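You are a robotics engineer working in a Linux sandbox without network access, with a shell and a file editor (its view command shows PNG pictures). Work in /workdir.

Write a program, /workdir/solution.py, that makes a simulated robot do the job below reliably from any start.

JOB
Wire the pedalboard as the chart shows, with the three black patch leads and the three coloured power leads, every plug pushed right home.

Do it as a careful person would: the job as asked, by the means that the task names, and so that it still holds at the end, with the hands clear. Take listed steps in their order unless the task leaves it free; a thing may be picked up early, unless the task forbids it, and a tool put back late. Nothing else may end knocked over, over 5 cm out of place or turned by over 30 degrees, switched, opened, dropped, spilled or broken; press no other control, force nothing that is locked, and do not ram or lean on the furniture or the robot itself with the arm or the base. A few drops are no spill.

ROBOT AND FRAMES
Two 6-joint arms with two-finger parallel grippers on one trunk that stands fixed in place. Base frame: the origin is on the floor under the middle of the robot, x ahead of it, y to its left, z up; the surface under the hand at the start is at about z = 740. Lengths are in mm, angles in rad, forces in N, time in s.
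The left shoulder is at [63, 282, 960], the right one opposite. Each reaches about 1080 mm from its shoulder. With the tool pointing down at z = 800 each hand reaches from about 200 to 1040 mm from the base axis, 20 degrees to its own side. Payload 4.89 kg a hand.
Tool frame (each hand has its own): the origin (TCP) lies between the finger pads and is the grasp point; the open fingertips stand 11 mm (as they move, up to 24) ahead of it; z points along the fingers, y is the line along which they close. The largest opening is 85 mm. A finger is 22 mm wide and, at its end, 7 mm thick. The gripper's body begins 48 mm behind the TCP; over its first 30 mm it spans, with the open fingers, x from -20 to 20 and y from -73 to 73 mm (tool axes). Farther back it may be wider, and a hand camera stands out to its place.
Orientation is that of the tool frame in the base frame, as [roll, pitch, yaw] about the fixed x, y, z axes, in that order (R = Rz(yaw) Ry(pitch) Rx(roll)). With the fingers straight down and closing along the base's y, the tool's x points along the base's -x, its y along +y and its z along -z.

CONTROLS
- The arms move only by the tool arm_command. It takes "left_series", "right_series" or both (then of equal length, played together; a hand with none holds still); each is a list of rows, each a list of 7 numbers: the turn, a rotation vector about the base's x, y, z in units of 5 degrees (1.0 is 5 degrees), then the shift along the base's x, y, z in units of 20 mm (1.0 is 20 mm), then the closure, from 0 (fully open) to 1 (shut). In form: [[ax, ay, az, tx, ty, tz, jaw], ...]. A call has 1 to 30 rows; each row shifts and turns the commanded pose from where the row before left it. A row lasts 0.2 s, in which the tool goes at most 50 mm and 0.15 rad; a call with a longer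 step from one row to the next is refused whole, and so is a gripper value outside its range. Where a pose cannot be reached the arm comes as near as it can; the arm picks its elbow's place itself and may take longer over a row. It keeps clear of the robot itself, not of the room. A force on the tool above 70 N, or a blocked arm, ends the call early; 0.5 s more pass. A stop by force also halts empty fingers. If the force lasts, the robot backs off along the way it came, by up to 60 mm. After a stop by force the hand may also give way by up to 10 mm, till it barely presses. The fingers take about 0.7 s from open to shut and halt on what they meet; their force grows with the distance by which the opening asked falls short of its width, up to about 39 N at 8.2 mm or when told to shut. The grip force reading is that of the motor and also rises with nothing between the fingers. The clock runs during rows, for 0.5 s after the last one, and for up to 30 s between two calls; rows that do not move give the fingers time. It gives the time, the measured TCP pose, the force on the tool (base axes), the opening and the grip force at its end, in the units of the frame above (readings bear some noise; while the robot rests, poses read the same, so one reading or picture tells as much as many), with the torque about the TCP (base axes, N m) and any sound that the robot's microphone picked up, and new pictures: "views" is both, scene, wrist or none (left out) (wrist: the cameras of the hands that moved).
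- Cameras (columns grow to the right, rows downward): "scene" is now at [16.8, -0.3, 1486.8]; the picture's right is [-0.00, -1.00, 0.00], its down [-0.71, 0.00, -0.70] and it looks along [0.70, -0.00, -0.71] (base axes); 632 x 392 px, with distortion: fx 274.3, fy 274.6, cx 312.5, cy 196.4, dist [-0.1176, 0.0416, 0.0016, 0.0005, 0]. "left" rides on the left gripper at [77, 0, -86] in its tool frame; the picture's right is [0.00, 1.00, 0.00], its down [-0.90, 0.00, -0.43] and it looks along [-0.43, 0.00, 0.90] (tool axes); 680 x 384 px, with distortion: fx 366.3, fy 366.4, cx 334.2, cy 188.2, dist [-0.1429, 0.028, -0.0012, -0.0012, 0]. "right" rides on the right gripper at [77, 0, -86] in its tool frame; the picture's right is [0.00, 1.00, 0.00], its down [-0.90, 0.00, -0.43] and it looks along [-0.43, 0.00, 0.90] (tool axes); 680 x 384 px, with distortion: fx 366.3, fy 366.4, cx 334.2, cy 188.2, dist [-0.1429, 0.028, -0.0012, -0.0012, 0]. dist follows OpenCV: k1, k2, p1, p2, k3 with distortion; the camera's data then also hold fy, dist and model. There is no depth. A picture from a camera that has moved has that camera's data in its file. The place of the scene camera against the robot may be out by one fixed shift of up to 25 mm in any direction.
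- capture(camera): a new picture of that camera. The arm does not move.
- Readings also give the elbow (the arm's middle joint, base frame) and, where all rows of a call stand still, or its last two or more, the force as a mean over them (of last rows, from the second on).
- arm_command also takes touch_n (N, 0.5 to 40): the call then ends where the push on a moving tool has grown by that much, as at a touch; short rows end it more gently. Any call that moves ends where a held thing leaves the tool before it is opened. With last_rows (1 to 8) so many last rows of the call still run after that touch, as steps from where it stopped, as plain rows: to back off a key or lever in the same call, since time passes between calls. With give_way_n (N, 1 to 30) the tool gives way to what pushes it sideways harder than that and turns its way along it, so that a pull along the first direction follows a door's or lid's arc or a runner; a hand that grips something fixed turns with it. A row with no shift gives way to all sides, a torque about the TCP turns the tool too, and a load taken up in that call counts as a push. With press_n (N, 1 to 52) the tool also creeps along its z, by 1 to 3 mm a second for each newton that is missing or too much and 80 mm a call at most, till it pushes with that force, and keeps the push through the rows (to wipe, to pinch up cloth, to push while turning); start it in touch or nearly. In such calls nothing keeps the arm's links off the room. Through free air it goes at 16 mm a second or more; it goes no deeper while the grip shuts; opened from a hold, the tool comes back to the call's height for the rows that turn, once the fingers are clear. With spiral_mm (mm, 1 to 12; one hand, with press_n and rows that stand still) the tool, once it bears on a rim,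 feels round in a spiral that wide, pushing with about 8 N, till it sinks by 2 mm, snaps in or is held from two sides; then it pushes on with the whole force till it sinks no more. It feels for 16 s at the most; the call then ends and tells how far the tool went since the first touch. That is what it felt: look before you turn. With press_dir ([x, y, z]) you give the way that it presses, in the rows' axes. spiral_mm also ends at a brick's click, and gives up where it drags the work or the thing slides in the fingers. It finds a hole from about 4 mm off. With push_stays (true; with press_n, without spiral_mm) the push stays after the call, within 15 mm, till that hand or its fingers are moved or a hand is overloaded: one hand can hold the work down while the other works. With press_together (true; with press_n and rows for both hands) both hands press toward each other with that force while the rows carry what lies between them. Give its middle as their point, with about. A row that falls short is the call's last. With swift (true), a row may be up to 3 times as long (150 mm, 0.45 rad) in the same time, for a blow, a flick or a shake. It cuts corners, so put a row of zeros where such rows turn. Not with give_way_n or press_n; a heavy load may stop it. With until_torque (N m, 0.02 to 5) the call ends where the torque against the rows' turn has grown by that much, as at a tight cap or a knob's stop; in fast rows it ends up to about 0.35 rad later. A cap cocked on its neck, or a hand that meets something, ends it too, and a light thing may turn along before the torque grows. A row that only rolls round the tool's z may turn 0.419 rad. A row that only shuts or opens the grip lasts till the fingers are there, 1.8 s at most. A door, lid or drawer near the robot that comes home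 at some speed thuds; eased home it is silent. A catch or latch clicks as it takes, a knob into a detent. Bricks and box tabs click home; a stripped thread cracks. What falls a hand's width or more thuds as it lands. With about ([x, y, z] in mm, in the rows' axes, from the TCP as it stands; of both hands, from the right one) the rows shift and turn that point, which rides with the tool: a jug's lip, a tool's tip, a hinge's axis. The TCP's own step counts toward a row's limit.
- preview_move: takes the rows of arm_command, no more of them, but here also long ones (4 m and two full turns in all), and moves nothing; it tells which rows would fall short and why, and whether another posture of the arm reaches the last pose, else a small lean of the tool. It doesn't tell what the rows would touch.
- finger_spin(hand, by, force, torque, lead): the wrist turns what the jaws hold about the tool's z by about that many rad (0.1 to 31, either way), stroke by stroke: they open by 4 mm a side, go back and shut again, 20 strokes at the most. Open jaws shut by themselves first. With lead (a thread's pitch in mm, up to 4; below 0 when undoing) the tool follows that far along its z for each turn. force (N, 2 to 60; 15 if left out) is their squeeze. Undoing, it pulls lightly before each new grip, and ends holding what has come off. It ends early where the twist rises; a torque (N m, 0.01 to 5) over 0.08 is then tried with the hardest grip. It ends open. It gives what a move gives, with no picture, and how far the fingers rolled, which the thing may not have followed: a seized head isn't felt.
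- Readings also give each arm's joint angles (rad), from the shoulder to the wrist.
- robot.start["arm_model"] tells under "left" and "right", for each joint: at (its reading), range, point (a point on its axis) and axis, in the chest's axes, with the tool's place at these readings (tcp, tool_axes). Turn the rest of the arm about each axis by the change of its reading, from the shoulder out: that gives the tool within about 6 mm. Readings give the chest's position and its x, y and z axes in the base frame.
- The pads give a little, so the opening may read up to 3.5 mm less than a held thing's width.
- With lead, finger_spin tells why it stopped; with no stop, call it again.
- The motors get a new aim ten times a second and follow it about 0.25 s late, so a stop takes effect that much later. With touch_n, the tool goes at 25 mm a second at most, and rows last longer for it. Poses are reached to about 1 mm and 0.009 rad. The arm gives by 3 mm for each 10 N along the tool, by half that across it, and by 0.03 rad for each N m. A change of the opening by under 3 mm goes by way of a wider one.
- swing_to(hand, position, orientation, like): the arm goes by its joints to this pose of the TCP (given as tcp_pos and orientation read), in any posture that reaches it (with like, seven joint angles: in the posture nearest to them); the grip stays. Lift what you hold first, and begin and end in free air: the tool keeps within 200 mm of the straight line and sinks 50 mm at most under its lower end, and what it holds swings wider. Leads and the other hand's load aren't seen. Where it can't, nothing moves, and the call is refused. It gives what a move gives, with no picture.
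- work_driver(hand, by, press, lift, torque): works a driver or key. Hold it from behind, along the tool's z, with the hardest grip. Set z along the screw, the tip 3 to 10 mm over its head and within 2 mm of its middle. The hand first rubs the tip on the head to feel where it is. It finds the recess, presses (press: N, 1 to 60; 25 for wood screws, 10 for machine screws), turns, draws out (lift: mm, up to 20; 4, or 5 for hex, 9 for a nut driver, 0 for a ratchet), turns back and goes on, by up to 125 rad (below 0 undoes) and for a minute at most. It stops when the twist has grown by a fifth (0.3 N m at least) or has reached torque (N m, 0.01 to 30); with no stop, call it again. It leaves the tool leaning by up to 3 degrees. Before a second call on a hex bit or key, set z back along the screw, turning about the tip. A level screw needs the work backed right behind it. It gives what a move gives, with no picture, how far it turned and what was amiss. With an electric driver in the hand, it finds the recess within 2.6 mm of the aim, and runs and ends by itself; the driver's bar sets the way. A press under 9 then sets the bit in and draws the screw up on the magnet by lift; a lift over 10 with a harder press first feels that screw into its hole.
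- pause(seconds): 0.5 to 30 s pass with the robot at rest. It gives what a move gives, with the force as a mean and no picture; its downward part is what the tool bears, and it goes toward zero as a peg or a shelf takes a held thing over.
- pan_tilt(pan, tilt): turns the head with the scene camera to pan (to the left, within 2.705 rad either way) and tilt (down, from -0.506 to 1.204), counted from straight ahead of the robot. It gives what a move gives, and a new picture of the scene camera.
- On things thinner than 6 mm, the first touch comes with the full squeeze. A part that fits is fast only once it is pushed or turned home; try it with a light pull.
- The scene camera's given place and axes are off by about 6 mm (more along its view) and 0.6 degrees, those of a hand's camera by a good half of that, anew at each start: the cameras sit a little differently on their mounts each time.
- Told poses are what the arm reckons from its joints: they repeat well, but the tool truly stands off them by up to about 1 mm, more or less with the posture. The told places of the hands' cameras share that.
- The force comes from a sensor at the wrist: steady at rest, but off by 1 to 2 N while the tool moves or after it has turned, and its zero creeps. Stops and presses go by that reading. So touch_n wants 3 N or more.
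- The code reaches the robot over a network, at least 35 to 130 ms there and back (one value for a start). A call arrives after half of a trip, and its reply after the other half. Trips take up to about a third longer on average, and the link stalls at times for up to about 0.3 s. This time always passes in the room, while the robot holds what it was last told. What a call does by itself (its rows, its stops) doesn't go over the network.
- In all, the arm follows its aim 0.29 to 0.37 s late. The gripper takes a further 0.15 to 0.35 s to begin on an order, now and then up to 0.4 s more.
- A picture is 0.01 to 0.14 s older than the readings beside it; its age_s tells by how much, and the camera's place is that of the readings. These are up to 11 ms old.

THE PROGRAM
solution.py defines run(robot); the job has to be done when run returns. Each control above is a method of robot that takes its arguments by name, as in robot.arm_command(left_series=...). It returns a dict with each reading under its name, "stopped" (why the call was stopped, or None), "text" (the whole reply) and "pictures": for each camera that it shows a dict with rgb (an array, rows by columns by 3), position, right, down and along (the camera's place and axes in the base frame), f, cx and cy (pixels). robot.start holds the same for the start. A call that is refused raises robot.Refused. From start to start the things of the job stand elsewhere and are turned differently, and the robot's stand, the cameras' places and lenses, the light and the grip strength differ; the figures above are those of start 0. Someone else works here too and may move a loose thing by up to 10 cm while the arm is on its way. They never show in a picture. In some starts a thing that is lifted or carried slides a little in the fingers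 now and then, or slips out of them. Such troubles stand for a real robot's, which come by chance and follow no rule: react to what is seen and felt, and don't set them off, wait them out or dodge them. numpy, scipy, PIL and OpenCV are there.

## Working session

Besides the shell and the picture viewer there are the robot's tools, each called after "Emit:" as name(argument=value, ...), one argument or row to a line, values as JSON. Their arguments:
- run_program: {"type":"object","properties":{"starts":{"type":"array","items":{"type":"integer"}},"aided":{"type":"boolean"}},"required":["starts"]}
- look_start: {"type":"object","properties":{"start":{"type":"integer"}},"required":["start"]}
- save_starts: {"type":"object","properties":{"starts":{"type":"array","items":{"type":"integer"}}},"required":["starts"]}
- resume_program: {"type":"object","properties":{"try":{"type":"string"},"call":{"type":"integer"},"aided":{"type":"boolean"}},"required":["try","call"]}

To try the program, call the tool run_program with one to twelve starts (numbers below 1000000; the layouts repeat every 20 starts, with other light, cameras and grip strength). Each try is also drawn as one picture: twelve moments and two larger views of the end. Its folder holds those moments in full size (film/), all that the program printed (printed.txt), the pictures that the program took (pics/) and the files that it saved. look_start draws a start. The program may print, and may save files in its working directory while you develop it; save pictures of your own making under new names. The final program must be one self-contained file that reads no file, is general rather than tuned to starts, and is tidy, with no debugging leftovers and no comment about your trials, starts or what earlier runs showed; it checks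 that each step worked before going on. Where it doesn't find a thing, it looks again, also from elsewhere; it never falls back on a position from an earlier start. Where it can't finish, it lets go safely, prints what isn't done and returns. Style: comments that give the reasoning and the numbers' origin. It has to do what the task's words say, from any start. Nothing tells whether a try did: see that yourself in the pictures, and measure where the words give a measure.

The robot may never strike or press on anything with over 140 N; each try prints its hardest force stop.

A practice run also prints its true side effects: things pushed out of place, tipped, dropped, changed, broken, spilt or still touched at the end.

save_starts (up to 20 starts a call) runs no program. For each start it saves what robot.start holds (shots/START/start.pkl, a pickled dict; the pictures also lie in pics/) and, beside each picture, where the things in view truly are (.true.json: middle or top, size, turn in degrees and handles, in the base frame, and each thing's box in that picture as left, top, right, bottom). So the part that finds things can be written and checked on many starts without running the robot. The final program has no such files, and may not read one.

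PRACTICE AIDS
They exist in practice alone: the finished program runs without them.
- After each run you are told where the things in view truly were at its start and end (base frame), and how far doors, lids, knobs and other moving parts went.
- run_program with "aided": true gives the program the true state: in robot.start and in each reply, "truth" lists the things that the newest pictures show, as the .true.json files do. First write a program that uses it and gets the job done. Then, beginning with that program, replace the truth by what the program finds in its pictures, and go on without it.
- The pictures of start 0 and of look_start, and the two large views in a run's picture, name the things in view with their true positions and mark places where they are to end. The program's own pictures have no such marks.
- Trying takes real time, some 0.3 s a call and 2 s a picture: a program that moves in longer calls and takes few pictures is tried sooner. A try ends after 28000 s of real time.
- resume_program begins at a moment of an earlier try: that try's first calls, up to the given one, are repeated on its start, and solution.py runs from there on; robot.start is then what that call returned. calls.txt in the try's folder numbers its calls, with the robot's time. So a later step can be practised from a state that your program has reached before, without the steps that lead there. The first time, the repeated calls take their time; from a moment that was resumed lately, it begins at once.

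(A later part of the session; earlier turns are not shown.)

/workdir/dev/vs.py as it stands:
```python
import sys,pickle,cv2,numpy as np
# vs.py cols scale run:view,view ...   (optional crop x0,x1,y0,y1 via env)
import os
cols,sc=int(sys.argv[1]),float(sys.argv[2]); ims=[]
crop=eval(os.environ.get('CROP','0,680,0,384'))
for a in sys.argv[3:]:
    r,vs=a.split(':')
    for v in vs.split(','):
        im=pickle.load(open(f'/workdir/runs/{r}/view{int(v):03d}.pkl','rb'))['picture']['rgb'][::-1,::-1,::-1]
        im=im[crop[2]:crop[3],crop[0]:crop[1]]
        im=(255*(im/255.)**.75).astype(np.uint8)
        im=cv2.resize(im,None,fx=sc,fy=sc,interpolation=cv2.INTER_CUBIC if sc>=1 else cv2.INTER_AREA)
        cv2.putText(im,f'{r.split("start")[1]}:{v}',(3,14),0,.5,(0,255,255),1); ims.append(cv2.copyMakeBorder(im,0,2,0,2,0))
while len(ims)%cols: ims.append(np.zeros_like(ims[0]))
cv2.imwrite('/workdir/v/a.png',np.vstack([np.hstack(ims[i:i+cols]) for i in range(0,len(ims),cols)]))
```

Emit:
run_program(
  starts=[123,133,127,121,102,105,109,110,111,115],
)

```text
start 123: the program ran to its end; ended at 1005 s after 370 calls; force stops 0; side effects: none; picture: runs/024_start123/film.png
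truly, at the start (base frame, mm): black patch lead middle [665.0, 350.0, 744.0]; patch plug middle [753.0, 315.0, 746.0], turned -122.0 degrees; patch plug middle [735.0, 286.0, 746.0], turned -122.0 degrees; black patch lead middle [845.0, 416.0, 744.0]; patch plug middle [938.0, 404.0, 746.0], turned -108.0 degrees; patch plug middle [928.0, 372.0, 746.0], turned -108.0 degrees; black patch lead middle [818.0, 538.0, 744.0]; patch plug middle [907.0, 506.0, 746.0], turned -120.0 degrees; patch plug middle [890.0, 477.0, 746.0], turned -120.0 degrees; green power lead middle [668.0, -230.0, 744.0]; green power plug middle [762.0, -244.0, 745.0], turned -110.0 degrees; green power plug middle [731.0, -292.0, 745.0], turned -115.0 degrees; blue power lead middle [743.0, -253.0, 742.0]; blue power plug middle [870.0, -279.0, 745.0], turned -110.0 degrees; blue power plug middle [836.0, -303.0, 745.0], turned -93.0 degrees; orange power lead middle [857.0, -467.0, 742.0]
truly, at the end (base frame, mm): black patch lead middle [708.0, -60.0, 775.0]; patch plug middle [801.0, -39.0, 783.0], turned -93.0 degrees; patch plug middle [799.0, -86.0, 783.0], turned -93.0 degrees; black patch lead middle [714.0, 46.0, 773.0]; patch plug middle [806.0, 66.0, 783.0], turned -93.0 degrees; patch plug middle [804.0, 21.0, 783.0], turned -93.0 degrees; black patch lead middle [719.0, 151.0, 773.0]; patch plug middle [811.0, 170.0, 783.0], turned -93.0 degrees; patch plug middle [809.0, 126.0, 783.0], turned -93.0 degrees; green power lead middle [713.0, -58.0, 764.0]; green power plug middle [798.0, -9.0, 783.0], turned -93.0 degrees; green power plug middle [792.0, -118.0, 783.0], turned -93.0 degrees; blue power lead middle [700.0, -22.0, 767.0]; blue power plug middle [803.0,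 96.0, 783.0], turned -92.0 degrees; blue power plug middle [791.0, -148.0, 783.0], turned -93.0 degrees; orange power lead middle [694.0, 16.0, 767.0]
All twelve plugs are home.

start 133: the program ran to its end; ended at 1002 s after 358 calls; force stops 0; side effects: none; picture: runs/024_start133/film.png
truly, at the start (base frame, mm): black patch lead middle [496.0, 298.0, 744.0]; patch plug middle [586.0, 326.0, 746.0], turned -83.0 degrees; patch plug middle [590.0, 292.0, 746.0], turned -83.0 degrees; black patch lead middle [612.0, 365.0, 744.0]; patch plug middle [701.0, 336.0, 746.0], turned -119.0 degrees; patch plug middle [685.0, 306.0, 746.0], turned -119.0 degrees; black patch lead middle [608.0, 524.0, 744.0]; patch plug middle [701.0, 509.0, 746.0], turned -109.0 degrees; patch plug middle [690.0, 477.0, 746.0], turned -109.0 degrees; green power lead middle [671.0, -296.0, 742.0]; green power plug middle [745.0, -262.0, 745.0], turned -60.0 degrees; green power plug middle [762.0, -291.0, 745.0], turned -60.0 degrees; blue power lead middle [516.0, -357.0, 742.0]; blue power plug middle [630.0, -321.0, 745.0], turned -81.0 degrees; blue power plug middle [635.0, -355.0, 745.0], turned -81.0 degrees; orange power lead middle [634.0, -402.0, 742.0]
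truly, at the end (base frame, mm): black patch lead middle [456.0, 51.0, 771.0]; patch plug middle [543.0, 25.0, 783.0], turned -91.0 degrees; patch plug middle [543.0, 70.0, 783.0], turned -90.0 degrees; black patch lead middle [457.0, 156.0, 772.0]; patch plug middle [544.0, 130.0, 783.0], turned -91.0 degrees; patch plug middle [544.0, 175.0, 783.0], turned -90.0 degrees; black patch lead middle [451.0, -60.0, 775.0]; patch plug middle [543.0, -35.0, 783.0], turned -90.0 degrees; patch plug middle [543.0, -82.0, 783.0], turned -90.0 degrees; green power lead middle [458.0, -52.0, 763.0]; green power plug middle [538.0, -5.0, 783.0], turned -90.0 degrees; green power plug middle [537.0, -114.0, 783.0], turned -90.0 degrees; blue power lead middle [440.0, -21.0, 767.0]; blue power plug middle [538.0, 100.0, 783.0], turned -90.0 degrees; blue power plug middle [537.0, -144.0, 783.0], turned -90.0 degrees; orange power lead middle [433.0, 13.0, 764.0]
POWER ECHO: something keeps the fingers from closing round the plug
All twelve plugs are home.

start 127: the program ran to its end; ended at 941 s after 344 calls; force stops 0; side effects: none; picture: runs/024_start127/film.png
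truly, at the start (base frame, mm): black patch lead middle [720.0, 312.0, 744.0]; patch plug middle [813.0, 327.0, 746.0], turned -91.0 degrees; patch plug middle [812.0, 293.0, 746.0], turned -91.0 degrees; black patch lead middle [842.0, 431.0, 747.0]; patch plug middle [928.0, 394.0, 747.0], turned -125.0 degrees; patch plug middle [912.0, 367.0, 747.0], turned -122.0 degrees; black patch lead middle [868.0, 443.0, 745.0]; patch plug middle [936.0, 510.0, 747.0], turned -56.0 degrees; patch plug middle [960.0, 469.0, 746.0], turned -63.0 degrees; green power lead middle [683.0, -287.0, 743.0]; green power plug middle [769.0, -261.0, 745.0], turned -84.0 degrees; green power plug middle [772.0, -295.0, 745.0], turned -84.0 degrees; blue power lead middle [840.0, -353.0, 742.0]; blue power plug middle [927.0, -271.0, 745.0], turned -55.0 degrees; blue power plug middle [946.0, -298.0, 745.0], turned -55.0 degrees; orange power lead middle [895.0, -306.0, 743.0]
truly, at the end (base frame, mm): black patch lead middle [717.0, 167.0, 771.0]; patch plug middle [800.0, 131.0, 783.0], turned -97.0 degrees; patch plug middle [805.0, 176.0, 783.0], turned -96.0 degrees; black patch lead middle [690.0, -45.0, 769.0]; patch plug middle [782.0, -33.0, 783.0], turned -97.0 degrees; patch plug middle [776.0, -80.0, 783.0], turned -96.0 degrees; black patch lead middle [700.0, 58.0, 773.0]; patch plug middle [794.0, 71.0, 783.0], turned -97.0 degrees; patch plug middle [788.0, 27.0, 783.0], turned -97.0 degrees; green power lead middle [691.0, -49.0, 770.0]; green power plug middle [780.0, -3.0, 783.0], turned -96.0 degrees; green power plug middle [768.0, -111.0, 783.0], turned -97.0 degrees; blue power lead middle [682.0, -13.0, 767.0]; blue power plug middle [792.0, 102.0,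 783.0], turned -96.0 degrees; blue power plug middle [764.0, -141.0, 783.0], turned -97.0 degrees; orange power lead middle [675.0, 26.0, 762.0]
All twelve plugs are home.

start 121: the program ran to its end; ended at 1040 s after 377 calls; force stops 0; side effects: none; picture: runs/024_start121/film.png
truly, at the start (base frame, mm): black patch lead middle [737.0, 331.0, 744.0]; patch plug middle [829.0, 352.0, 746.0], turned -91.0 degrees; patch plug middle [829.0, 318.0, 746.0], turned -91.0 degrees; black patch lead middle [627.0, 398.0, 744.0]; patch plug middle [721.0, 392.0, 746.0], turned -104.0 degrees; patch plug middle [713.0, 359.0, 746.0], turned -104.0 degrees; black patch lead middle [567.0, 495.0, 744.0]; patch plug middle [660.0, 481.0, 746.0], turned -109.0 degrees; patch plug middle [649.0, 449.0, 746.0], turned -108.0 degrees; green power lead middle [625.0, -300.0, 744.0]; green power plug middle [709.0, -270.0, 745.0], turned -83.0 degrees; green power plug middle [715.0, -305.0, 745.0], turned -82.0 degrees; blue power lead middle [715.0, -275.0, 742.0]; blue power plug middle [836.0, -270.0, 745.0], turned -96.0 degrees; blue power plug middle [828.0, -303.0, 745.0], turned -95.0 degrees; orange power lead middle [782.0, -397.0, 742.0]
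truly, at the end (base frame, mm): black patch lead middle [573.0, -75.0, 765.0]; patch plug middle [661.0, -48.0, 783.0], turned -91.0 degrees; patch plug middle [661.0, -96.0, 783.0], turned -90.0 degrees; black patch lead middle [570.0, 33.0, 772.0]; patch plug middle [661.0, 57.0, 783.0], turned -90.0 degrees; patch plug middle [661.0, 12.0, 783.0], turned -90.0 degrees; black patch lead middle [570.0, 138.0, 773.0]; patch plug middle [662.0, 162.0, 783.0], turned -90.0 degrees; patch plug middle [662.0, 117.0, 783.0], turned -90.0 degrees; green power lead middle [574.0, -73.0, 765.0]; green power plug middle [656.0, -18.0, 783.0], turned -90.0 degrees; green power plug middle [656.0, -127.0, 783.0], turned -90.0 degrees; blue power lead middle [568.0, -32.0, 772.0]; blue power plug middle [655.0, -157.0, 783.0], turned -91.0 degrees; blue power plug middle [656.0, 87.0, 783.0], turned -90.0 degrees; orange power lead middle [551.0, 0.0, 765.0]
POWER ECHO: something keeps the fingers from closing round the plug
POWER ECHO: the fingers shut on nothing
POWER CHORUS: the fingers shut on nothing
All twelve plugs are home.

start 102: the program ran to its end; ended at 1011 s after 361 calls; force stops 0; side effects: none; picture: runs/024_start102/film.png
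truly, at the start (base frame, mm): black patch lead middle [675.0, 247.0, 744.0]; patch plug middle [763.0, 279.0, 746.0], turned -80.0 degrees; patch plug middle [769.0, 245.0, 746.0], turned -80.0 degrees; black patch lead middle [633.0, 330.0, 744.0]; patch plug middle [725.0, 347.0, 746.0], turned -90.0 degrees; patch plug middle [725.0, 313.0, 746.0], turned -90.0 degrees; black patch lead middle [720.0, 415.0, 744.0]; patch plug middle [813.0, 430.0, 746.0], turned -91.0 degrees; patch plug middle [812.0, 396.0, 746.0], turned -91.0 degrees; green power lead middle [619.0, -291.0, 743.0]; green power plug middle [707.0, -310.0, 745.0], turned -113.0 degrees; green power plug middle [693.0, -341.0, 745.0], turned -113.0 degrees; blue power lead middle [720.0, -369.0, 742.0]; blue power plug middle [838.0, -341.0, 745.0], turned -91.0 degrees; orange power lead middle [623.0, -468.0, 742.0]; orange power plug middle [769.0, -441.0, 745.0], turned -86.0 degrees
truly, at the end (base frame, mm): black patch lead middle [605.0, 121.0, 770.0]; patch plug middle [687.0, 82.0, 783.0], turned -99.0 degrees; patch plug middle [694.0, 126.0, 783.0], turned -99.0 degrees; black patch lead middle [568.0, -88.0, 774.0]; patch plug middle [661.0, -81.0, 783.0], turned -99.0 degrees; patch plug middle [654.0, -128.0, 783.0], turned -99.0 degrees; black patch lead middle [584.0, 13.0, 772.0]; patch plug middle [678.0, 22.0, 783.0], turned -99.0 degrees; patch plug middle [671.0, -22.0, 783.0], turned -99.0 degrees; green power lead middle [576.0, -96.0, 776.0]; green power plug middle [661.0, -51.0, 783.0], turned 82.0 degrees; green power plug middle [644.0, -159.0, 783.0], turned 81.0 degrees; blue power lead middle [564.0, -52.0, 769.0]; blue power plug middle [677.0, 53.0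, 783.0], turned -99.0 degrees; blue power plug middle [640.0, -188.0, 783.0], turned -99.0 degrees; orange power lead middle [561.0, -14.0, 763.0]
All twelve plugs are home.

start 105: the program ran to its end; ended at 951 s after 351 calls; force stops 0; side effects: none; picture: runs/024_start105/film.png
truly, at the start (base frame, mm): black patch lead middle [514.0, 174.0, 744.0]; patch plug middle [599.0, 215.0, 746.0], turned -74.0 degrees; patch plug middle [608.0, 182.0, 746.0], turned -74.0 degrees; black patch lead middle [705.0, 337.0, 744.0]; patch plug middle [799.0, 336.0, 746.0], turned -101.0 degrees; patch plug middle [793.0, 302.0, 746.0], turned -101.0 degrees; black patch lead middle [573.0, 373.0, 744.0]; patch plug middle [658.0, 412.0, 746.0], turned -76.0 degrees; patch plug middle [667.0, 379.0, 746.0], turned -76.0 degrees; green power lead middle [563.0, -290.0, 743.0]; green power plug middle [652.0, -304.0, 745.0], turned -110.0 degrees; green power plug middle [640.0, -336.0, 745.0], turned -110.0 degrees; blue power lead middle [711.0, -375.0, 742.0]; blue power plug middle [828.0, -351.0, 745.0], turned -87.0 degrees; blue power plug middle [830.0, -385.0, 745.0], turned -87.0 degrees; orange power lead middle [760.0, -427.0, 742.0]
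truly, at the end (base frame, mm): black patch lead middle [583.0, -26.0, 771.0]; patch plug middle [674.0, 0.0, 783.0], turned -89.0 degrees; patch plug middle [675.0, -45.0, 783.0], turned -89.0 degrees; black patch lead middle [581.0, 79.0, 773.0]; patch plug middle [673.0, 105.0, 783.0], turned -89.0 degrees; patch plug middle [673.0, 60.0, 783.0], turned -89.0 degrees; black patch lead middle [584.0, -132.0, 775.0]; patch plug middle [676.0, -105.0, 783.0], turned -89.0 degrees; patch plug middle [676.0, -152.0, 783.0], turned -89.0 degrees; green power lead middle [587.0, -131.0, 773.0]; green power plug middle [671.0, -184.0, 783.0], turned 91.0 degrees; green power plug middle [670.0, -75.0, 783.0], turned 91.0 degrees; blue power lead middle [574.0, -89.0, 767.0]; blue power plug middle [668.0, 30.0, 783.0], turned -89.0 degrees; blue power plug middle [672.0, -214.0, 783.0], turned -89.0 degrees; orange power lead middle [565.0, -56.0, 764.0]
All twelve plugs are home.

start 109: the program ran to its end; ended at 917 s after 347 calls; force stops 0; side effects: none; picture: runs/024_start109/film.png
truly, at the start (base frame, mm): black patch lead middle [727.0, 220.0, 744.0]; patch plug middle [797.0, 281.0, 746.0], turned -56.0 degrees; patch plug middle [816.0, 253.0, 746.0], turned -56.0 degrees; black patch lead middle [552.0, 302.0, 744.0]; patch plug middle [638.0, 342.0, 747.0], turned -76.0 degrees; patch plug middle [646.0, 308.0, 746.0], turned -76.0 degrees; black patch lead middle [701.0, 382.0, 744.0]; patch plug middle [771.0, 445.0, 746.0], turned -59.0 degrees; patch plug middle [789.0, 416.0, 746.0], turned -59.0 degrees; green power lead middle [467.0, -204.0, 743.0]; green power plug middle [555.0, -221.0, 745.0], turned -112.0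 degrees; green power plug middle [542.0, -253.0, 745.0], turned -112.0 degrees; blue power lead middle [674.0, -292.0, 742.0]; blue power plug middle [788.0, -333.0, 745.0], turned -127.0 degrees; blue power plug middle [768.0, -360.0, 745.0], turned -127.0 degrees; orange power lead middle [677.0, -446.0, 742.0]
truly, at the end (base frame, mm): black patch lead middle [539.0, -46.0, 765.0]; patch plug middle [623.0, -49.0, 783.0], turned -83.0 degrees; patch plug middle [617.0, -5.0, 783.0], turned -82.0 degrees; black patch lead middle [543.0, -146.0, 775.0]; patch plug middle [631.0, -109.0, 783.0], turned -82.0 degrees; patch plug middle [638.0, -155.0, 783.0], turned -82.0 degrees; black patch lead middle [515.0, 63.0, 773.0]; patch plug middle [602.0, 99.0, 783.0], turned -82.0 degrees; patch plug middle [609.0, 55.0, 783.0], turned -82.0 degrees; green power lead middle [548.0, -145.0, 767.0]; green power plug middle [622.0, -80.0, 783.0], turned -82.0 degrees; green power plug middle [637.0, -187.0, 783.0], turned -82.0 degrees; blue power lead middle [529.0, -112.0, 768.0]; blue power plug middle [641.0, -217.0, 783.0], turned 98.0 degrees; blue power plug middle [608.0, 24.0, 783.0], turned 98.0 degrees; orange power lead middle [514.0, -76.0, 766.0]
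All twelve plugs are home.

start 110: the program ran to its end; ended at 1027 s after 366 calls; force stops 0; side effects: none; picture: runs/024_start110/film.png
truly, at the start (base frame, mm): black patch lead middle [611.0, 257.0, 744.0]; patch plug middle [703.0, 278.0, 746.0], turned -88.0 degrees; patch plug middle [705.0, 244.0, 746.0], turned -88.0 degrees; black patch lead middle [651.0, 329.0, 744.0]; patch plug middle [742.0, 351.0, 746.0], turned -87.0 degrees; patch plug middle [744.0, 317.0, 746.0], turned -87.0 degrees; black patch lead middle [682.0, 437.0, 744.0]; patch plug middle [776.0, 437.0, 746.0], turned -101.0 degrees; patch plug middle [770.0, 403.0, 746.0], turned -100.0 degrees; green power lead middle [505.0, -351.0, 743.0]; green power plug middle [589.0, -320.0, 745.0], turned -81.0 degrees; green power plug middle [594.0, -353.0, 745.0], turned -81.0 degrees; blue power lead middle [649.0, -390.0, 742.0]; blue power plug middle [756.0, -337.0, 745.0], turned -71.0 degrees; blue power plug middle [767.0, -369.0, 745.0], turned -71.0 degrees; orange power lead middle [603.0, -541.0, 742.0]
truly, at the end (base frame, mm): black patch lead middle [490.0, 78.0, 771.0]; patch plug middle [579.0, 59.0, 783.0], turned -85.0 degrees; patch plug middle [575.0, 104.0, 783.0], turned -85.0 degrees; black patch lead middle [503.0, -138.0, 775.0]; patch plug middle [593.0, -105.0, 783.0], turned -85.0 degrees; patch plug middle [597.0, -152.0, 783.0], turned -85.0 degrees; black patch lead middle [495.0, -33.0, 773.0]; patch plug middle [584.0, -1.0, 783.0], turned -85.0 degrees; patch plug middle [588.0, -46.0, 783.0], turned -85.0 degrees; green power lead middle [509.0, -138.0, 764.0]; green power plug middle [585.0, -76.0, 783.0],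 turned -85.0 degrees; green power plug middle [595.0, -184.0, 783.0], turned -85.0 degrees; blue power lead middle [490.0, -99.0, 770.0]; blue power plug middle [576.0, 29.0, 783.0], turned -85.0 degrees; blue power plug middle [597.0, -214.0, 783.0], turned -85.0 degrees; orange power lead middle [478.0, -65.0, 764.0]
POWER FUZZ: something keeps the fingers from closing round the plug
All twelve plugs are home.

start 111: the program ran to its end; ended at 910 s after 335 calls; force stops 0; side effects: none; picture: runs/024_start111/film.png
truly, at the start (base frame, mm): black patch lead middle [580.0, 275.0, 744.0]; patch plug middle [663.0, 319.0, 746.0], turned -73.0 degrees; patch plug middle [673.0, 286.0, 746.0], turned -73.0 degrees; black patch lead middle [760.0, 462.0, 744.0]; patch plug middle [846.0, 424.0, 746.0], turned -124.0 degrees; patch plug middle [827.0, 396.0, 746.0], turned -124.0 degrees; black patch lead middle [535.0, 424.0, 744.0]; patch plug middle [609.0, 482.0, 746.0], turned -62.0 degrees; patch plug middle [625.0, 452.0, 746.0], turned -62.0 degrees; green power lead middle [557.0, -238.0, 743.0]; green power plug middle [646.0, -233.0, 745.0], turned -97.0 degrees; green power plug middle [642.0, -266.0, 745.0], turned -97.0 degrees; blue power lead middle [728.0, -330.0, 742.0]; blue power plug middle [843.0, -299.0, 745.0], turned -83.0 degrees; blue power plug middle [847.0, -333.0, 745.0], turned -83.0 degrees; orange power lead middle [633.0, -370.0, 742.0]
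truly, at the end (base frame, mm): black patch lead middle [600.0, 134.0, 771.0]; patch plug middle [687.0, 109.0, 783.0], turned -90.0 degrees; patch plug middle [686.0, 154.0, 783.0], turned -89.0 degrees; black patch lead middle [596.0, 24.0, 774.0]; patch plug middle [687.0, 49.0, 783.0], turned -89.0 degrees; patch plug middle [688.0, 4.0, 783.0], turned -89.0 degrees; black patch lead middle [597.0, -82.0, 775.0]; patch plug middle [688.0, -56.0, 783.0], turned -90.0 degrees; patch plug middle [689.0, -103.0, 783.0], turned -89.0 degrees; green power lead middle [602.0, -82.0, 764.0]; green power plug middle [683.0, -26.0, 783.0], turned -89.0 degrees; green power plug middle [684.0, -135.0, 783.0], turned -90.0 degrees; blue power lead middle [611.0, -39.0, 783.0]; blue power plug middle [682.0, 79.0, 783.0], turned -88.0 degrees; blue power plug middle [684.0, -165.0, 783.0], turned 90.0 degrees; orange power lead middle [577.0, -7.0, 764.0]
All twelve plugs are home.

start 115: the program ran to its end; ended at 940 s after 347 calls; force stops 0; side effects: none; picture: runs/024_start115/film.png
truly, at the start (base frame, mm): black patch lead middle [664.0, 259.0, 744.0]; patch plug middle [758.0, 268.0, 746.0], turned -95.0 degrees; patch plug middle [755.0, 234.0, 746.0], turned -95.0 degrees; black patch lead middle [809.0, 361.0, 748.0]; patch plug middle [903.0, 369.0, 746.0], turned -97.0 degrees; patch plug middle [899.0, 335.0, 746.0], turned -97.0 degrees; black patch lead middle [702.0, 322.0, 744.0]; patch plug middle [791.0, 351.0, 746.0], turned -83.0 degrees; patch plug middle [796.0, 317.0, 746.0], turned -83.0 degrees; green power lead middle [698.0, -283.0, 743.0]; green power plug middle [782.0, -316.0, 745.0], turned -123.0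 degrees; green power plug middle [763.0, -345.0, 745.0], turned -123.0 degrees; blue power lead middle [771.0, -433.0, 742.0]; blue power plug middle [872.0, -369.0, 745.0], turned -66.0 degrees; orange power lead middle [818.0, -521.0, 742.0]; pedalboard middle [774.0, -38.0, 779.0], turned -83.0 degrees
truly, at the end (base frame, mm): black patch lead middle [607.0, 69.0, 771.0]; patch plug middle [696.0, 53.0, 783.0], turned -84.0 degrees; patch plug middle [691.0, 98.0, 783.0], turned -83.0 degrees; black patch lead middle [614.0, -42.0, 776.0]; patch plug middle [703.0, -6.0, 783.0], turned -83.0 degrees; patch plug middle [708.0, -51.0, 783.0], turned -83.0 degrees; black patch lead middle [626.0, -146.0, 775.0]; patch plug middle [715.0, -111.0, 783.0], turned -84.0 degrees; patch plug middle [720.0, -157.0, 783.0], turned -83.0 degrees; green power lead middle [639.0, -143.0, 768.0]; green power plug middle [719.0, -190.0, 783.0], turned -84.0 degrees; green power plug middle [706.0, -82.0, 783.0], turned -83.0 degrees; blue power lead middle [609.0, -111.0, 773.0]; blue power plug middle [694.0, 23.0, 783.0], turned -83.0 degrees; blue power plug middle [722.0, -219.0, 783.0], turned -84.0 degrees; orange power lead middle [599.0, -74.0, 763.0]
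All twelve plugs are home.
```

```bash
cd /workdir; python3 dev/brief.py '024_*' | sed 's/ h\[[^]]*\] [-0-9.]*//g; s/hole \[[^]]*\] //g; s/something keeps the fingers from closing round the plug/KEEP/g; s/the plug isn.t where it was seen/MOVED/g; s/pinch //g' | grep -v '^POWER [A-Z]*: v[0-9]* \[[^]]*\] v[0-9]* v[0-9]* \[[^]]*\] v[0-9]* v[0-9]* push[^v]*v[0-9]* gap[-0-9.]* $' | cut -c1-520
```

```text
## 024_start102
POWER ECHO: v56 CABLE 100.0 0 v57 [0.1 w2.9] v60 PIN 0.0 1 v61 [0.3 w5.3] v65 [0.3 w9.6] v66 v69 [0.1 w9.6] v70 v71 push(3 lack 0.2 F9.5) v72 gap-0.2 
POWER CHORUS: v81 CABLE 24.0 0 v82 [0.2 w3.1] v86 [0.3 w9.6] v87 v90 [0.2 w10.1] v91 v92 push(3 lack 0.4 F9.1) v93 gap0.09 
inspect: v121 0.3 0.2 0.1 -0.1 0.2 0.8 0.6 0.4 0.5 0.6 0.7 1.0 {All twelve plugs are home.} 
> 361 t=1010.8 r=1947 arm r  F 14.9 16.0 15.6 13.4 18.7 15.9 9.5 12.4 9.1 12.8 13.1 11.8
## 024_start105
ECHO OUT: v17 [0.3 w12.8] v18 v19 hole None push(5 lack -0.9 F14.5) v20 gap-0.4 
ECHO IN: v24 [0.3 w12.8] v25 v26 hole None push(6 lack -0.7 F17.8) v27 gap-0.1 
CHORUS OUT: v30 [0.2 w12.8] v31 v32 hole None push(5 lack -0.5 F15.6) v33 gap0.10 
CHORUS IN: v37 [0.5 w12.8] v38 v39 hole None push(5 lack -0.5 F16.1) v40 gap-0.0 
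POWER ECHO: v56 CABLE 12.0 0 v57 [0.2 w2.4] v61 [0.3 w10.0] v62 v65 [0.3 w10.0] v66 v67 push(4 lack 0.2 F12.3) v68 gap0.09 
POWER CHORUS: v77 CABLE 36.0 0 v78 [0.5 w2.9] v82 [0.4 w9.6] v83 v86 [0.3 w10.0] v87 v88 push(3 lack 0.7 F8.7) v89 gap0.99 
inspect: v115 0.2 0.3 0.1 0.1 0.1 0.6 0.3 0.6 0.6 0.7 0.6 1.2 {All twelve plugs are home.} 
> 351 t=951.2 r=1869 arm r n F 14.1 14.5 17.8 15.6 16.1 14.6 12.3 13.5 8.7 13.3 12.4 10.6
## 024_start109
POWER CHORUS: v73 PIN 0.0 2 v74 [0.3 w5.5] v78 [0.1 w10.0] v79 v82 [0.3 w10.0] v83 v84 push(4 lack 0.1 F13.1) v85 gap0.29 
inspect: v113 -0.5 -0.3 -0.5 -0.6 -0.2 0.1 -0.3 -0.1 -0.0 -0.2 0.1 0.2 {All twelve plugs are home.} 
> 347 t=917.2 r=1826 arm r n F 17.4 15.4 15.5 15.3 14.2 16.8 12.9 11.0 13.1 10.7 10.3 10.6
## 024_start110
POWER CHORUS: v73 CABLE 16.0 0 v74 [0.0 w2.8] v78 [0.2 w9.5] v79 v85 [0.4 w10.1] v86 v87 push(4 lack -0.5 F8.0) v88 gap-0.5 
POWER FUZZ: v98 [0.1 w10.1] v99 v105 [1.8 w10.1] {KEEP} v110 CABLE 12.0 0 v111 [0.4 w2.5] v114 [0.0 w10.1] v115 v116 push(4 lack -0.1 F12.0) v117 gap0.09 
inspect: v125 -0.2 -0.1 -0.2 0.0 -0.0 0.4 -0.1 0.1 -0.0 0.2 0.1 0.4 {All twelve plugs are home.} 
> 366 t=1026.6 r=1970 arm r  F 15.8 15.9 14.0 12.7 14.5 18.7 10.6 14.1 8.0 8.9 12.0 10.8
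## 024_start111
POWER FUZZ: v92 [0.2 w9.9] v93 v95 CABLE 56.0 0 v96 [0.3 w2.9] v99 [0.2 w9.9] v100 v101 push(4 lack 0.0 F12.3) v102 gap-0.1 
inspect: v110 -0.2 -0.2 -0.2 0.0 -0.2 0.3 -0.5 -0.3 -0.2 -0.2 -0.5 -0.0 {All twelve plugs are home.} 
> 335 t=909.6 r=1857 arm r n F 13.2 16.1 14.6 15.1 15.5 16.3 13.5 10.9 12.0 11.8 12.3 11.2
## 024_start115
POWER ECHO: v56 PIN 0.0 0 v57 [0.0 w5.6] v61 [0.1 w10.0] v62 v65 [0.3 w9.5] v66 v67 push(4 lack -0.3 F13.0) v68 gap-0.3 
inspect: v112 0.0 -0.2 -0.3 -0.2 0.1 0.2 0.1 0.0 0.2 -0.1 0.3 0.5 {All twelve plugs are home.} 
> 347 t=940.3 r=1885 arm r n F 17.8 14.2 15.0 15.0 15.7 15.2 13.0 11.7 9.8 10.0 11.5 13.4
## 024_start121
POWER ECHO: v57 [2.0 w9.9] {KEEP} v60 CABLE 12.0 0 v61 [1.5 w2.9] v65 [8.8 w0.0] {the fingers shut on nothing} v69 [1.6 w9.9] v70 v73 [0.0 w9.9] v74 v75 push(4 lack 0.2 F12.7) v76 gap-1.7 
POWER CHORUS: v85 CABLE 172.0 0 v86 [0.1 w2.9] v90 [9.5 w0.0] {the fingers shut on nothing} v94 [1.6 w9.6] v95 v98 [0.4 w9.9] v99 v100 push(4 lack 0.1 F11.8) v101 gap0.09 
inspect: v127 0.3 0.2 0.1 0.3 0.4 0.4 0.2 0.4 0.2 0.2 0.4 0.4 {All twelve plugs are home.} 
> 377 t=1039.8 r=1995 arm r  F 15.0 19.7 15.5 12.5 13.4 11.9 12.7 12.5 11.8 12.1 11.2 11.6
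## 024_start123
POWER ECHO: v56 CABLE 96.0 0 v57 [0.1 w2.1] v60 [0.1 w9.9] v61 v63 CABLE 12.0 0 v64 [0.1 w2.3] v67 [0.3 w9.9] v68 v71 [0.2 w9.9] v72 v73 push(3 lack 0.1 F8.5) v74 gap-0.3 
POWER FUZZ: v100 CABLE 12.0 0 v101 [0.3 w2.8] v105 [-0.1 w9.9] v106 v109 [0.2 w9.9] v110 v111 push(4 lack 0.0 F14.1) v112 gap-1.7 
inspect: v120 0.7 0.7 0.5 0.6 1.0 1.0 0.6 0.7 0.8 0.5 1.1 1.4 {All twelve plugs are home.} 
> 370 t=1004.7 r=1920 arm l  F 16.2 17.9 17.3 18.0 16.3 18.0 8.5 13.6 13.9 9.2 14.1 13.4
## 024_start127
POWER FUZZ: v91 CABLE 44.0 0 v92 [1.3 w2.4] v96 [0.3 w9.6] v97 v103 [0.1 w10.1] v104 v105 push(4 lack 0.1 F12.9) v106 gap-0.1 
inspect: v114 -1.1 -1.1 -1.1 -1.1 -1.0 -0.6 -1.1 -1.4 -1.1 -0.5 -0.6 -0.6 {All twelve plugs are home.} 
> 344 t=941.1 r=1899 arm l n F 16.5 16.5 17.1 16.2 15.9 17.0 12.0 15.3 11.4 12.3 12.9 14.3
## 024_start133
POWER ECHO: v56 CABLE 12.0 0 v57 [0.1 w2.5] v61 [0.4 w10.1] v62 v65 [3.7 w10.1] {KEEP} v67 CABLE 28.0 0 v68 [0.4 w1.4] v71 [0.3 w10.1] v72 v73 push(4 lack -0.4 F13.0) v74 gap-0.2 
inspect: v117 -0.3 -0.4 -0.5 0.1 -0.1 0.3 -0.1 -0.1 -0.1 -0.0 0.1 0.1 {All twelve plugs are home.} 
> 358 t=1002.4 r=1944 arm r  F 15.5 14.0 14.8 15.4 14.9 15.0 13.0 12.4 14.1 7.8 11.8 11.1
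```

View /workdir/runs/024_start121/film.png

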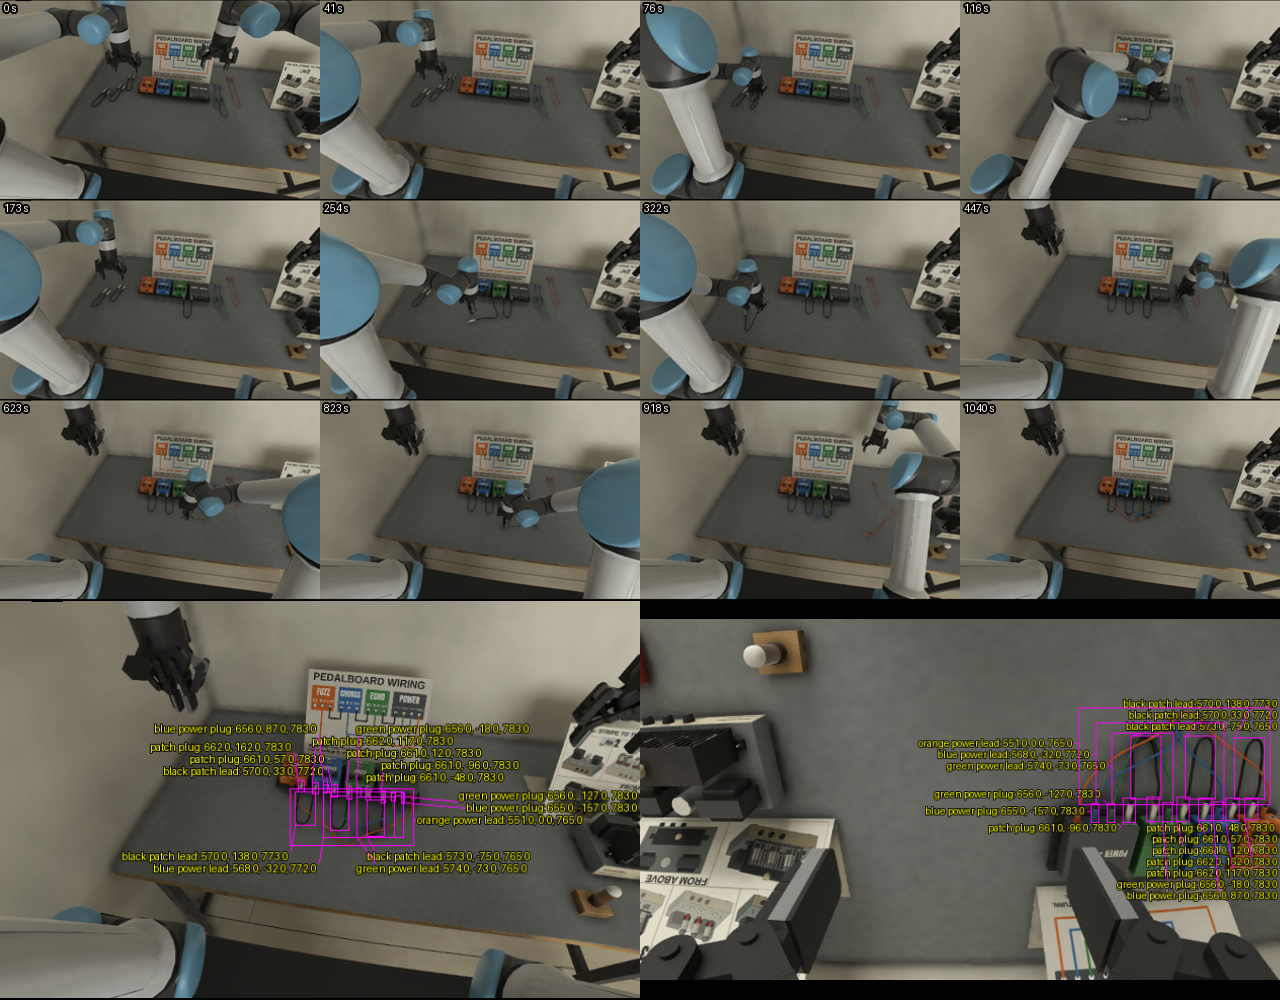

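```bash
cd /workdir && grep -n -B14 -A4 'shut on nothing' runs/024_start121/log.txt | cut -c1-260; python3 dev/vs.py 2 1 024_start121:57,65,69,90,94,76
```

```text
393-   # view 62
394-> 183 t=499.3 r=909 arm r n=7  p=[786.9, -363.9, 999.4] F=[-0.7, 0.1, -0.4] w=85.1 g=0.1  
395-   # view 63
396-> 184 t=501.0 r=911 arm r n=5  p=[916.8, -365.8, 982.2] F=[-0.9, -0.5, 0.1] w=85.1 g=0.0  
397-   # view 64
398-   # option [-125.4 -336.6] 19 1.07 111 0 wind 63
399-> 185 t=507.5 r=920 arm r n=12  p=[537.5, -320.5, 856.3] F=[-0.2, 0.0, 0.2] w=16.6 g=0.0  
400-   # view 65
401-   # pick [ 540.9 -319.7  745.3] [-0.2  0.1] 18 1.12
402-   # true []
403-> 186 t=509.6 r=923 arm r n=4  p=[525.6, -324.2, 786.3] F=[-0.1, -0.1, 0.3] w=16.6 g=0.2  
404-> 187 t=512.4 r=926 arm r n=16 {'touch_n': 4.0} p=[526.5, -324.8, 771.4] F=[0.1, 0.1, -0.2] w=16.6 g=0.1 stopped in row 11 (right hand): the force on the tool changed by as much as was asked; the 
405-> 188 t=513.9 r=929 arm r n=1  p=[526.8, -324.7, 773.1] F=[-0.8, -0.8, 3.9] w=0.0 g=29.1  
406-   # pinch 8.800000000000068 0.0 [ 0.6 -0.1  8.8]
407:POWER ECHO: the fingers shut on nothing
408-> 189 t=515.7 r=932 arm r n=1  p=[526.8, -324.6, 773.3] F=[-0.1, 0.1, -0.5] w=14.7 g=0.0  
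409-> 190 t=517.4 r=933 arm r n=5  p=[526.0, -324.5, 856.8] F=[-0.1, 0.1, -0.8] w=14.7 g=0.0  
410-> 191 t=519.2 r=935 arm r n=5  p=[517.3, -312.9, 1000.8] F=[-0.2, -0.4, -0.8] w=85.1 g=0.0  
411-   # view 66
--
541-   # view 87
542-> 256 t=691.6 r=1278 arm r n=7  p=[752.5, -314.2, 999.8] F=[0.3, -0.3, -0.3] w=85.1 g=0.0  
543-   # view 88
544-> 257 t=693.3 r=1281 arm r n=5  p=[899.4, -315.5, 988.3] F=[-0.3, 0.1, 0.3] w=85.1 g=0.0  
545-   # view 89
546-   # option [  13.1 -291.3] 15 1.02 78 3 wind 77
547-> 258 t=702.6 r=1296 arm r n=9  p=[678.5, -282.8, 856.1] F=[0.1, 0.1, 0.6] w=16.6 g=0.0  
548-   # view 90
549-   # pick [ 680.5 -274.7  745.3] [0.2 0.5] 14 1.11
550-   # true []
551-> 259 t=705.0 r=1299 arm r n=4  p=[666.3, -280.5, 786.3] F=[0.1, -0.4, 0.1] w=16.6 g=0.0  
552-> 260 t=707.4 r=1303 arm r n=15 {'touch_n': 4.0} p=[666.3, -279.7, 773.8] F=[0.1, -0.1, 1.3] w=16.6 g=0.1 stopped in row 9 (right hand): the force on the tool changed by as much as was asked; the  
553-> 261 t=708.7 r=1306 arm r n=1  p=[666.3, -279.8, 773.8] F=[0.0, -0.2, 0.4] w=0.0 g=31.5  
554-   # pinch 9.526038839663101 0.0 [ 0.6 -0.3  9.5]
555:POWER CHORUS: the fingers shut on nothing
556-> 262 t=710.2 r=1308 arm r n=1  p=[666.3, -279.8, 773.9] F=[-0.5, -0.2, 0.0] w=14.7 g=0.1  
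557-> 263 t=712.1 r=1310 arm r n=5  p=[665.6, -279.9, 855.9] F=[0.4, 0.1, -0.6] w=14.7 g=0.1  
558-> 264 t=714.0 r=1313 arm r n=6  p=[587.4, -364.0, 1000.2] F=[0.4, 0.4, -1.6] w=85.1 g=0.0  
559-   # view 91
```

View /workdir/v/a.png

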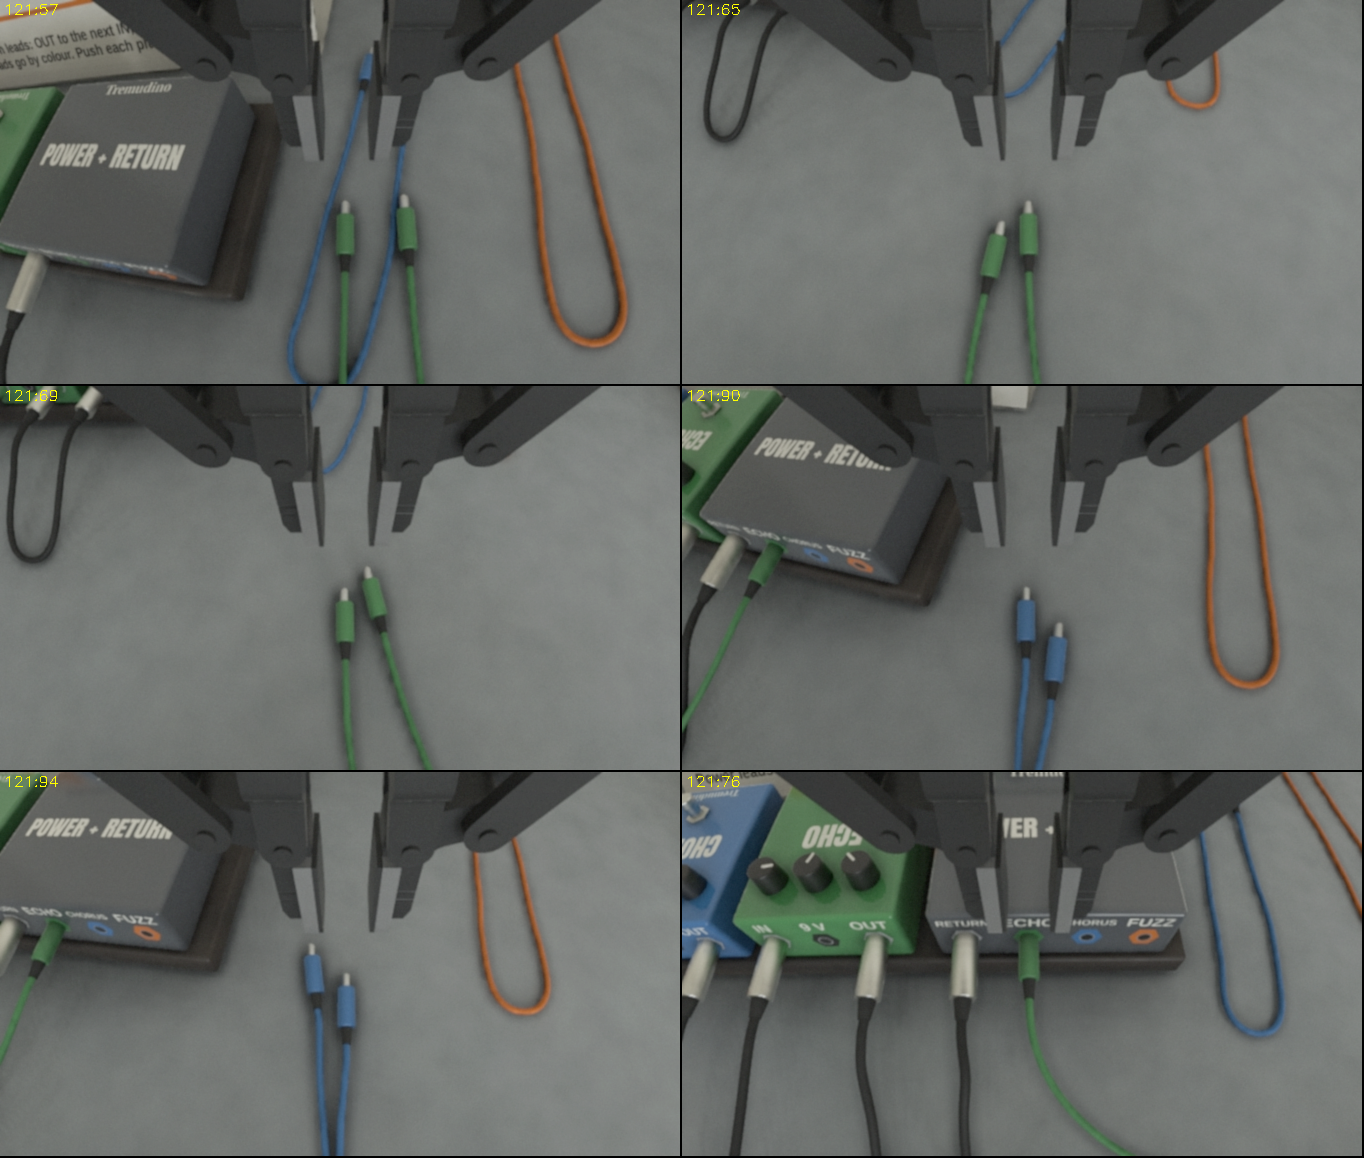

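```bash
cd /workdir && ls shots | sort -n | tr '\n' ' '; ls dev; df -h . | tail -1; du -sh runs shots
```

```text
0 1 2 3 4 5 6 7 8 9 10 11 12 13 14 15 16 17 18 19 after.py
base0.py
brief.py
cam0.py
debug.py
det.py
e1.py
e2.py
e3.py
e4.py
e5.py
e6.py
final.sh
gap_eval.py
lib.py
m1.py
m2.py
m_drift.py
main_pa.py
main_rs.py
mk.sh
off.py
rs.py
sheet.py
sub.py
t1.py
t10.py
t11.py
t12.py
t13.py
t14.py
t15.py
t2.py
t3.py
t4.py
t5.py
t6.py
t7.py
t8.py
t9.py
vs.py
wait_eval.py
x_force.py
x_survey.py
/dev/vda        252G   15G   67G  18% /
14G	runs
65M	shots
```

Emit:
save_starts(
  starts=[200,201,202,203,204,205,206,207,208,209,210,211,212,213,214,215,216,217,218,219],
)

```text
shots/200: start.pkl, pics/000_scene.true.json, pics/000_right.true.json, pics/000_left.true.json
shots/201: start.pkl, pics/000_scene.true.json, pics/000_right.true.json, pics/000_left.true.json
shots/202: start.pkl, pics/000_scene.true.json, pics/000_right.true.json, pics/000_left.true.json
shots/203: start.pkl, pics/000_scene.true.json, pics/000_right.true.json, pics/000_left.true.json
shots/204: start.pkl, pics/000_scene.true.json, pics/000_right.true.json, pics/000_left.true.json
shots/205: start.pkl, pics/000_scene.true.json, pics/000_right.true.json, pics/000_left.true.json
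shots/206: start.pkl, pics/000_scene.true.json, pics/000_right.true.json, pics/000_left.true.json
shots/207: start.pkl, pics/000_scene.true.json, pics/000_right.true.json, pics/000_left.true.json
shots/208: start.pkl, pics/000_scene.true.json, pics/000_right.true.json, pics/000_left.true.json
shots/209: start.pkl, pics/000_scene.true.json, pics/000_right.true.json, pics/000_left.true.json
shots/210: start.pkl, pics/000_scene.true.json, pics/000_right.true.json, pics/000_left.true.json
shots/211: start.pkl, pics/000_scene.true.json, pics/000_right.true.json, pics/000_left.true.json
shots/212: start.pkl, pics/000_scene.true.json, pics/000_right.true.json, pics/000_left.true.json
shots/213: start.pkl, pics/000_scene.true.json, pics/000_right.true.json, pics/000_left.true.json
shots/214: start.pkl, pics/000_scene.true.json, pics/000_right.true.json, pics/000_left.true.json
shots/215: start.pkl, pics/000_scene.true.json, pics/000_right.true.json, pics/000_left.true.json
shots/216: start.pkl, pics/000_scene.true.json, pics/000_right.true.json, pics/000_left.true.json
shots/217: start.pkl, pics/000_scene.true.json, pics/000_right.true.json, pics/000_left.true.json
shots/218: start.pkl, pics/000_scene.true.json, pics/000_right.true.json, pics/000_left.true.json
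shots/219: start.pkl, pics/000_scene.true.json, pics/000_right.true.json, pics/000_left.true.json
```

Emit:
save_starts(
  starts=[220,221,222,223,224,225,226,227,228,229,230,231,232,233,234,235,236,237,238,239],
)

```text
shots/220: start.pkl, pics/000_scene.true.json, pics/000_right.true.json, pics/000_left.true.json
shots/221: start.pkl, pics/000_scene.true.json, pics/000_right.true.json, pics/000_left.true.json
shots/222: start.pkl, pics/000_scene.true.json, pics/000_right.true.json, pics/000_left.true.json
shots/223: start.pkl, pics/000_scene.true.json, pics/000_right.true.json, pics/000_left.true.json
shots/224: start.pkl, pics/000_scene.true.json, pics/000_right.true.json, pics/000_left.true.json
shots/225: start.pkl, pics/000_scene.true.json, pics/000_right.true.json, pics/000_left.true.json
shots/226: start.pkl, pics/000_scene.true.json, pics/000_right.true.json, pics/000_left.true.json
shots/227: start.pkl, pics/000_scene.true.json, pics/000_right.true.json, pics/000_left.true.json
shots/228: start.pkl, pics/000_scene.true.json, pics/000_right.true.json, pics/000_left.true.json
shots/229: start.pkl, pics/000_scene.true.json, pics/000_right.true.json, pics/000_left.true.json
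shots/230: start.pkl, pics/000_scene.true.json, pics/000_right.true.json, pics/000_left.true.json
shots/231: start.pkl, pics/000_scene.true.json, pics/000_right.true.json, pics/000_left.true.json
shots/232: start.pkl, pics/000_scene.true.json, pics/000_right.true.json, pics/000_left.true.json
shots/233: start.pkl, pics/000_scene.true.json, pics/000_right.true.json, pics/000_left.true.json
shots/234: start.pkl, pics/000_scene.true.json, pics/000_right.true.json, pics/000_left.true.json
shots/235: start.pkl, pics/000_scene.true.json, pics/000_right.true.json, pics/000_left.true.json
shots/236: start.pkl, pics/000_scene.true.json, pics/000_right.true.json, pics/000_left.true.json
shots/237: start.pkl, pics/000_scene.true.json, pics/000_right.true.json, pics/000_left.true.json
shots/238: start.pkl, pics/000_scene.true.json, pics/000_right.true.json, pics/000_left.true.json
shots/239: start.pkl, pics/000_scene.true.json, pics/000_right.true.json, pics/000_left.true.json
```

Emit:
save_starts(
  starts=[240,241,242,243,244,245,246,247,248,249,250,251,252,253,254,255,256,257,258,259],
)

```text
shots/240: start.pkl, pics/000_scene.true.json, pics/000_right.true.json, pics/000_left.true.json
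shots/241: start.pkl, pics/000_scene.true.json, pics/000_right.true.json, pics/000_left.true.json
shots/242: start.pkl, pics/000_scene.true.json, pics/000_right.true.json, pics/000_left.true.json
shots/243: start.pkl, pics/000_scene.true.json, pics/000_right.true.json, pics/000_left.true.json
shots/244: start.pkl, pics/000_scene.true.json, pics/000_right.true.json, pics/000_left.true.json
shots/245: start.pkl, pics/000_scene.true.json, pics/000_right.true.json, pics/000_left.true.json
shots/246: start.pkl, pics/000_scene.true.json, pics/000_right.true.json, pics/000_left.true.json
shots/247: start.pkl, pics/000_scene.true.json, pics/000_right.true.json, pics/000_left.true.json
shots/248: start.pkl, pics/000_scene.true.json, pics/000_right.true.json, pics/000_left.true.json
shots/249: start.pkl, pics/000_scene.true.json, pics/000_right.true.json, pics/000_left.true.json
shots/250: start.pkl, pics/000_scene.true.json, pics/000_right.true.json, pics/000_left.true.json
shots/251: start.pkl, pics/000_scene.true.json, pics/000_right.true.json, pics/000_left.true.json
shots/252: start.pkl, pics/000_scene.true.json, pics/000_right.true.json, pics/000_left.true.json
shots/253: start.pkl, pics/000_scene.true.json, pics/000_right.true.json, pics/000_left.true.json
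shots/254: start.pkl, pics/000_scene.true.json, pics/000_right.true.json, pics/000_left.true.json
shots/255: start.pkl, pics/000_scene.true.json, pics/000_right.true.json, pics/000_left.true.json
shots/256: start.pkl, pics/000_scene.true.json, pics/000_right.true.json, pics/000_left.true.json
shots/257: start.pkl, pics/000_scene.true.json, pics/000_right.true.json, pics/000_left.true.json
shots/258: start.pkl, pics/000_scene.true.json, pics/000_right.true.json, pics/000_left.true.json
shots/259: start.pkl, pics/000_scene.true.json, pics/000_right.true.json, pics/000_left.true.json
```

Emit:
save_starts(
  starts=[260,261,262,263,264,265,266,267,268,269,270,271,272,273,274,275,276,277,278,279],
)

```text
shots/260: start.pkl, pics/000_scene.true.json, pics/000_right.true.json, pics/000_left.true.json
shots/261: start.pkl, pics/000_scene.true.json, pics/000_right.true.json, pics/000_left.true.json
shots/262: start.pkl, pics/000_scene.true.json, pics/000_right.true.json, pics/000_left.true.json
shots/263: start.pkl, pics/000_scene.true.json, pics/000_right.true.json, pics/000_left.true.json
shots/264: start.pkl, pics/000_scene.true.json, pics/000_right.true.json, pics/000_left.true.json
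shots/265: start.pkl, pics/000_scene.true.json, pics/000_right.true.json, pics/000_left.true.json
shots/266: start.pkl, pics/000_scene.true.json, pics/000_right.true.json, pics/000_left.true.json
shots/267: start.pkl, pics/000_scene.true.json, pics/000_right.true.json, pics/000_left.true.json
shots/268: start.pkl, pics/000_scene.true.json, pics/000_right.true.json, pics/000_left.true.json
shots/269: start.pkl, pics/000_scene.true.json, pics/000_right.true.json, pics/000_left.true.json
shots/270: start.pkl, pics/000_scene.true.json, pics/000_right.true.json, pics/000_left.true.json
shots/271: start.pkl, pics/000_scene.true.json, pics/000_right.true.json, pics/000_left.true.json
shots/272: start.pkl, pics/000_scene.true.json, pics/000_right.true.json, pics/000_left.true.json
shots/273: start.pkl, pics/000_scene.true.json, pics/000_right.true.json, pics/000_left.true.json
shots/274: start.pkl, pics/000_scene.true.json, pics/000_right.true.json, pics/000_left.true.json
shots/275: start.pkl, pics/000_scene.true.json, pics/000_right.true.json, pics/000_left.true.json
shots/276: start.pkl, pics/000_scene.true.json, pics/000_right.true.json, pics/000_left.true.json
shots/277: start.pkl, pics/000_scene.true.json, pics/000_right.true.json, pics/000_left.true.json
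shots/278: start.pkl, pics/000_scene.true.json, pics/000_right.true.json, pics/000_left.true.json
shots/279: start.pkl, pics/000_scene.true.json, pics/000_right.true.json, pics/000_left.true.json
```

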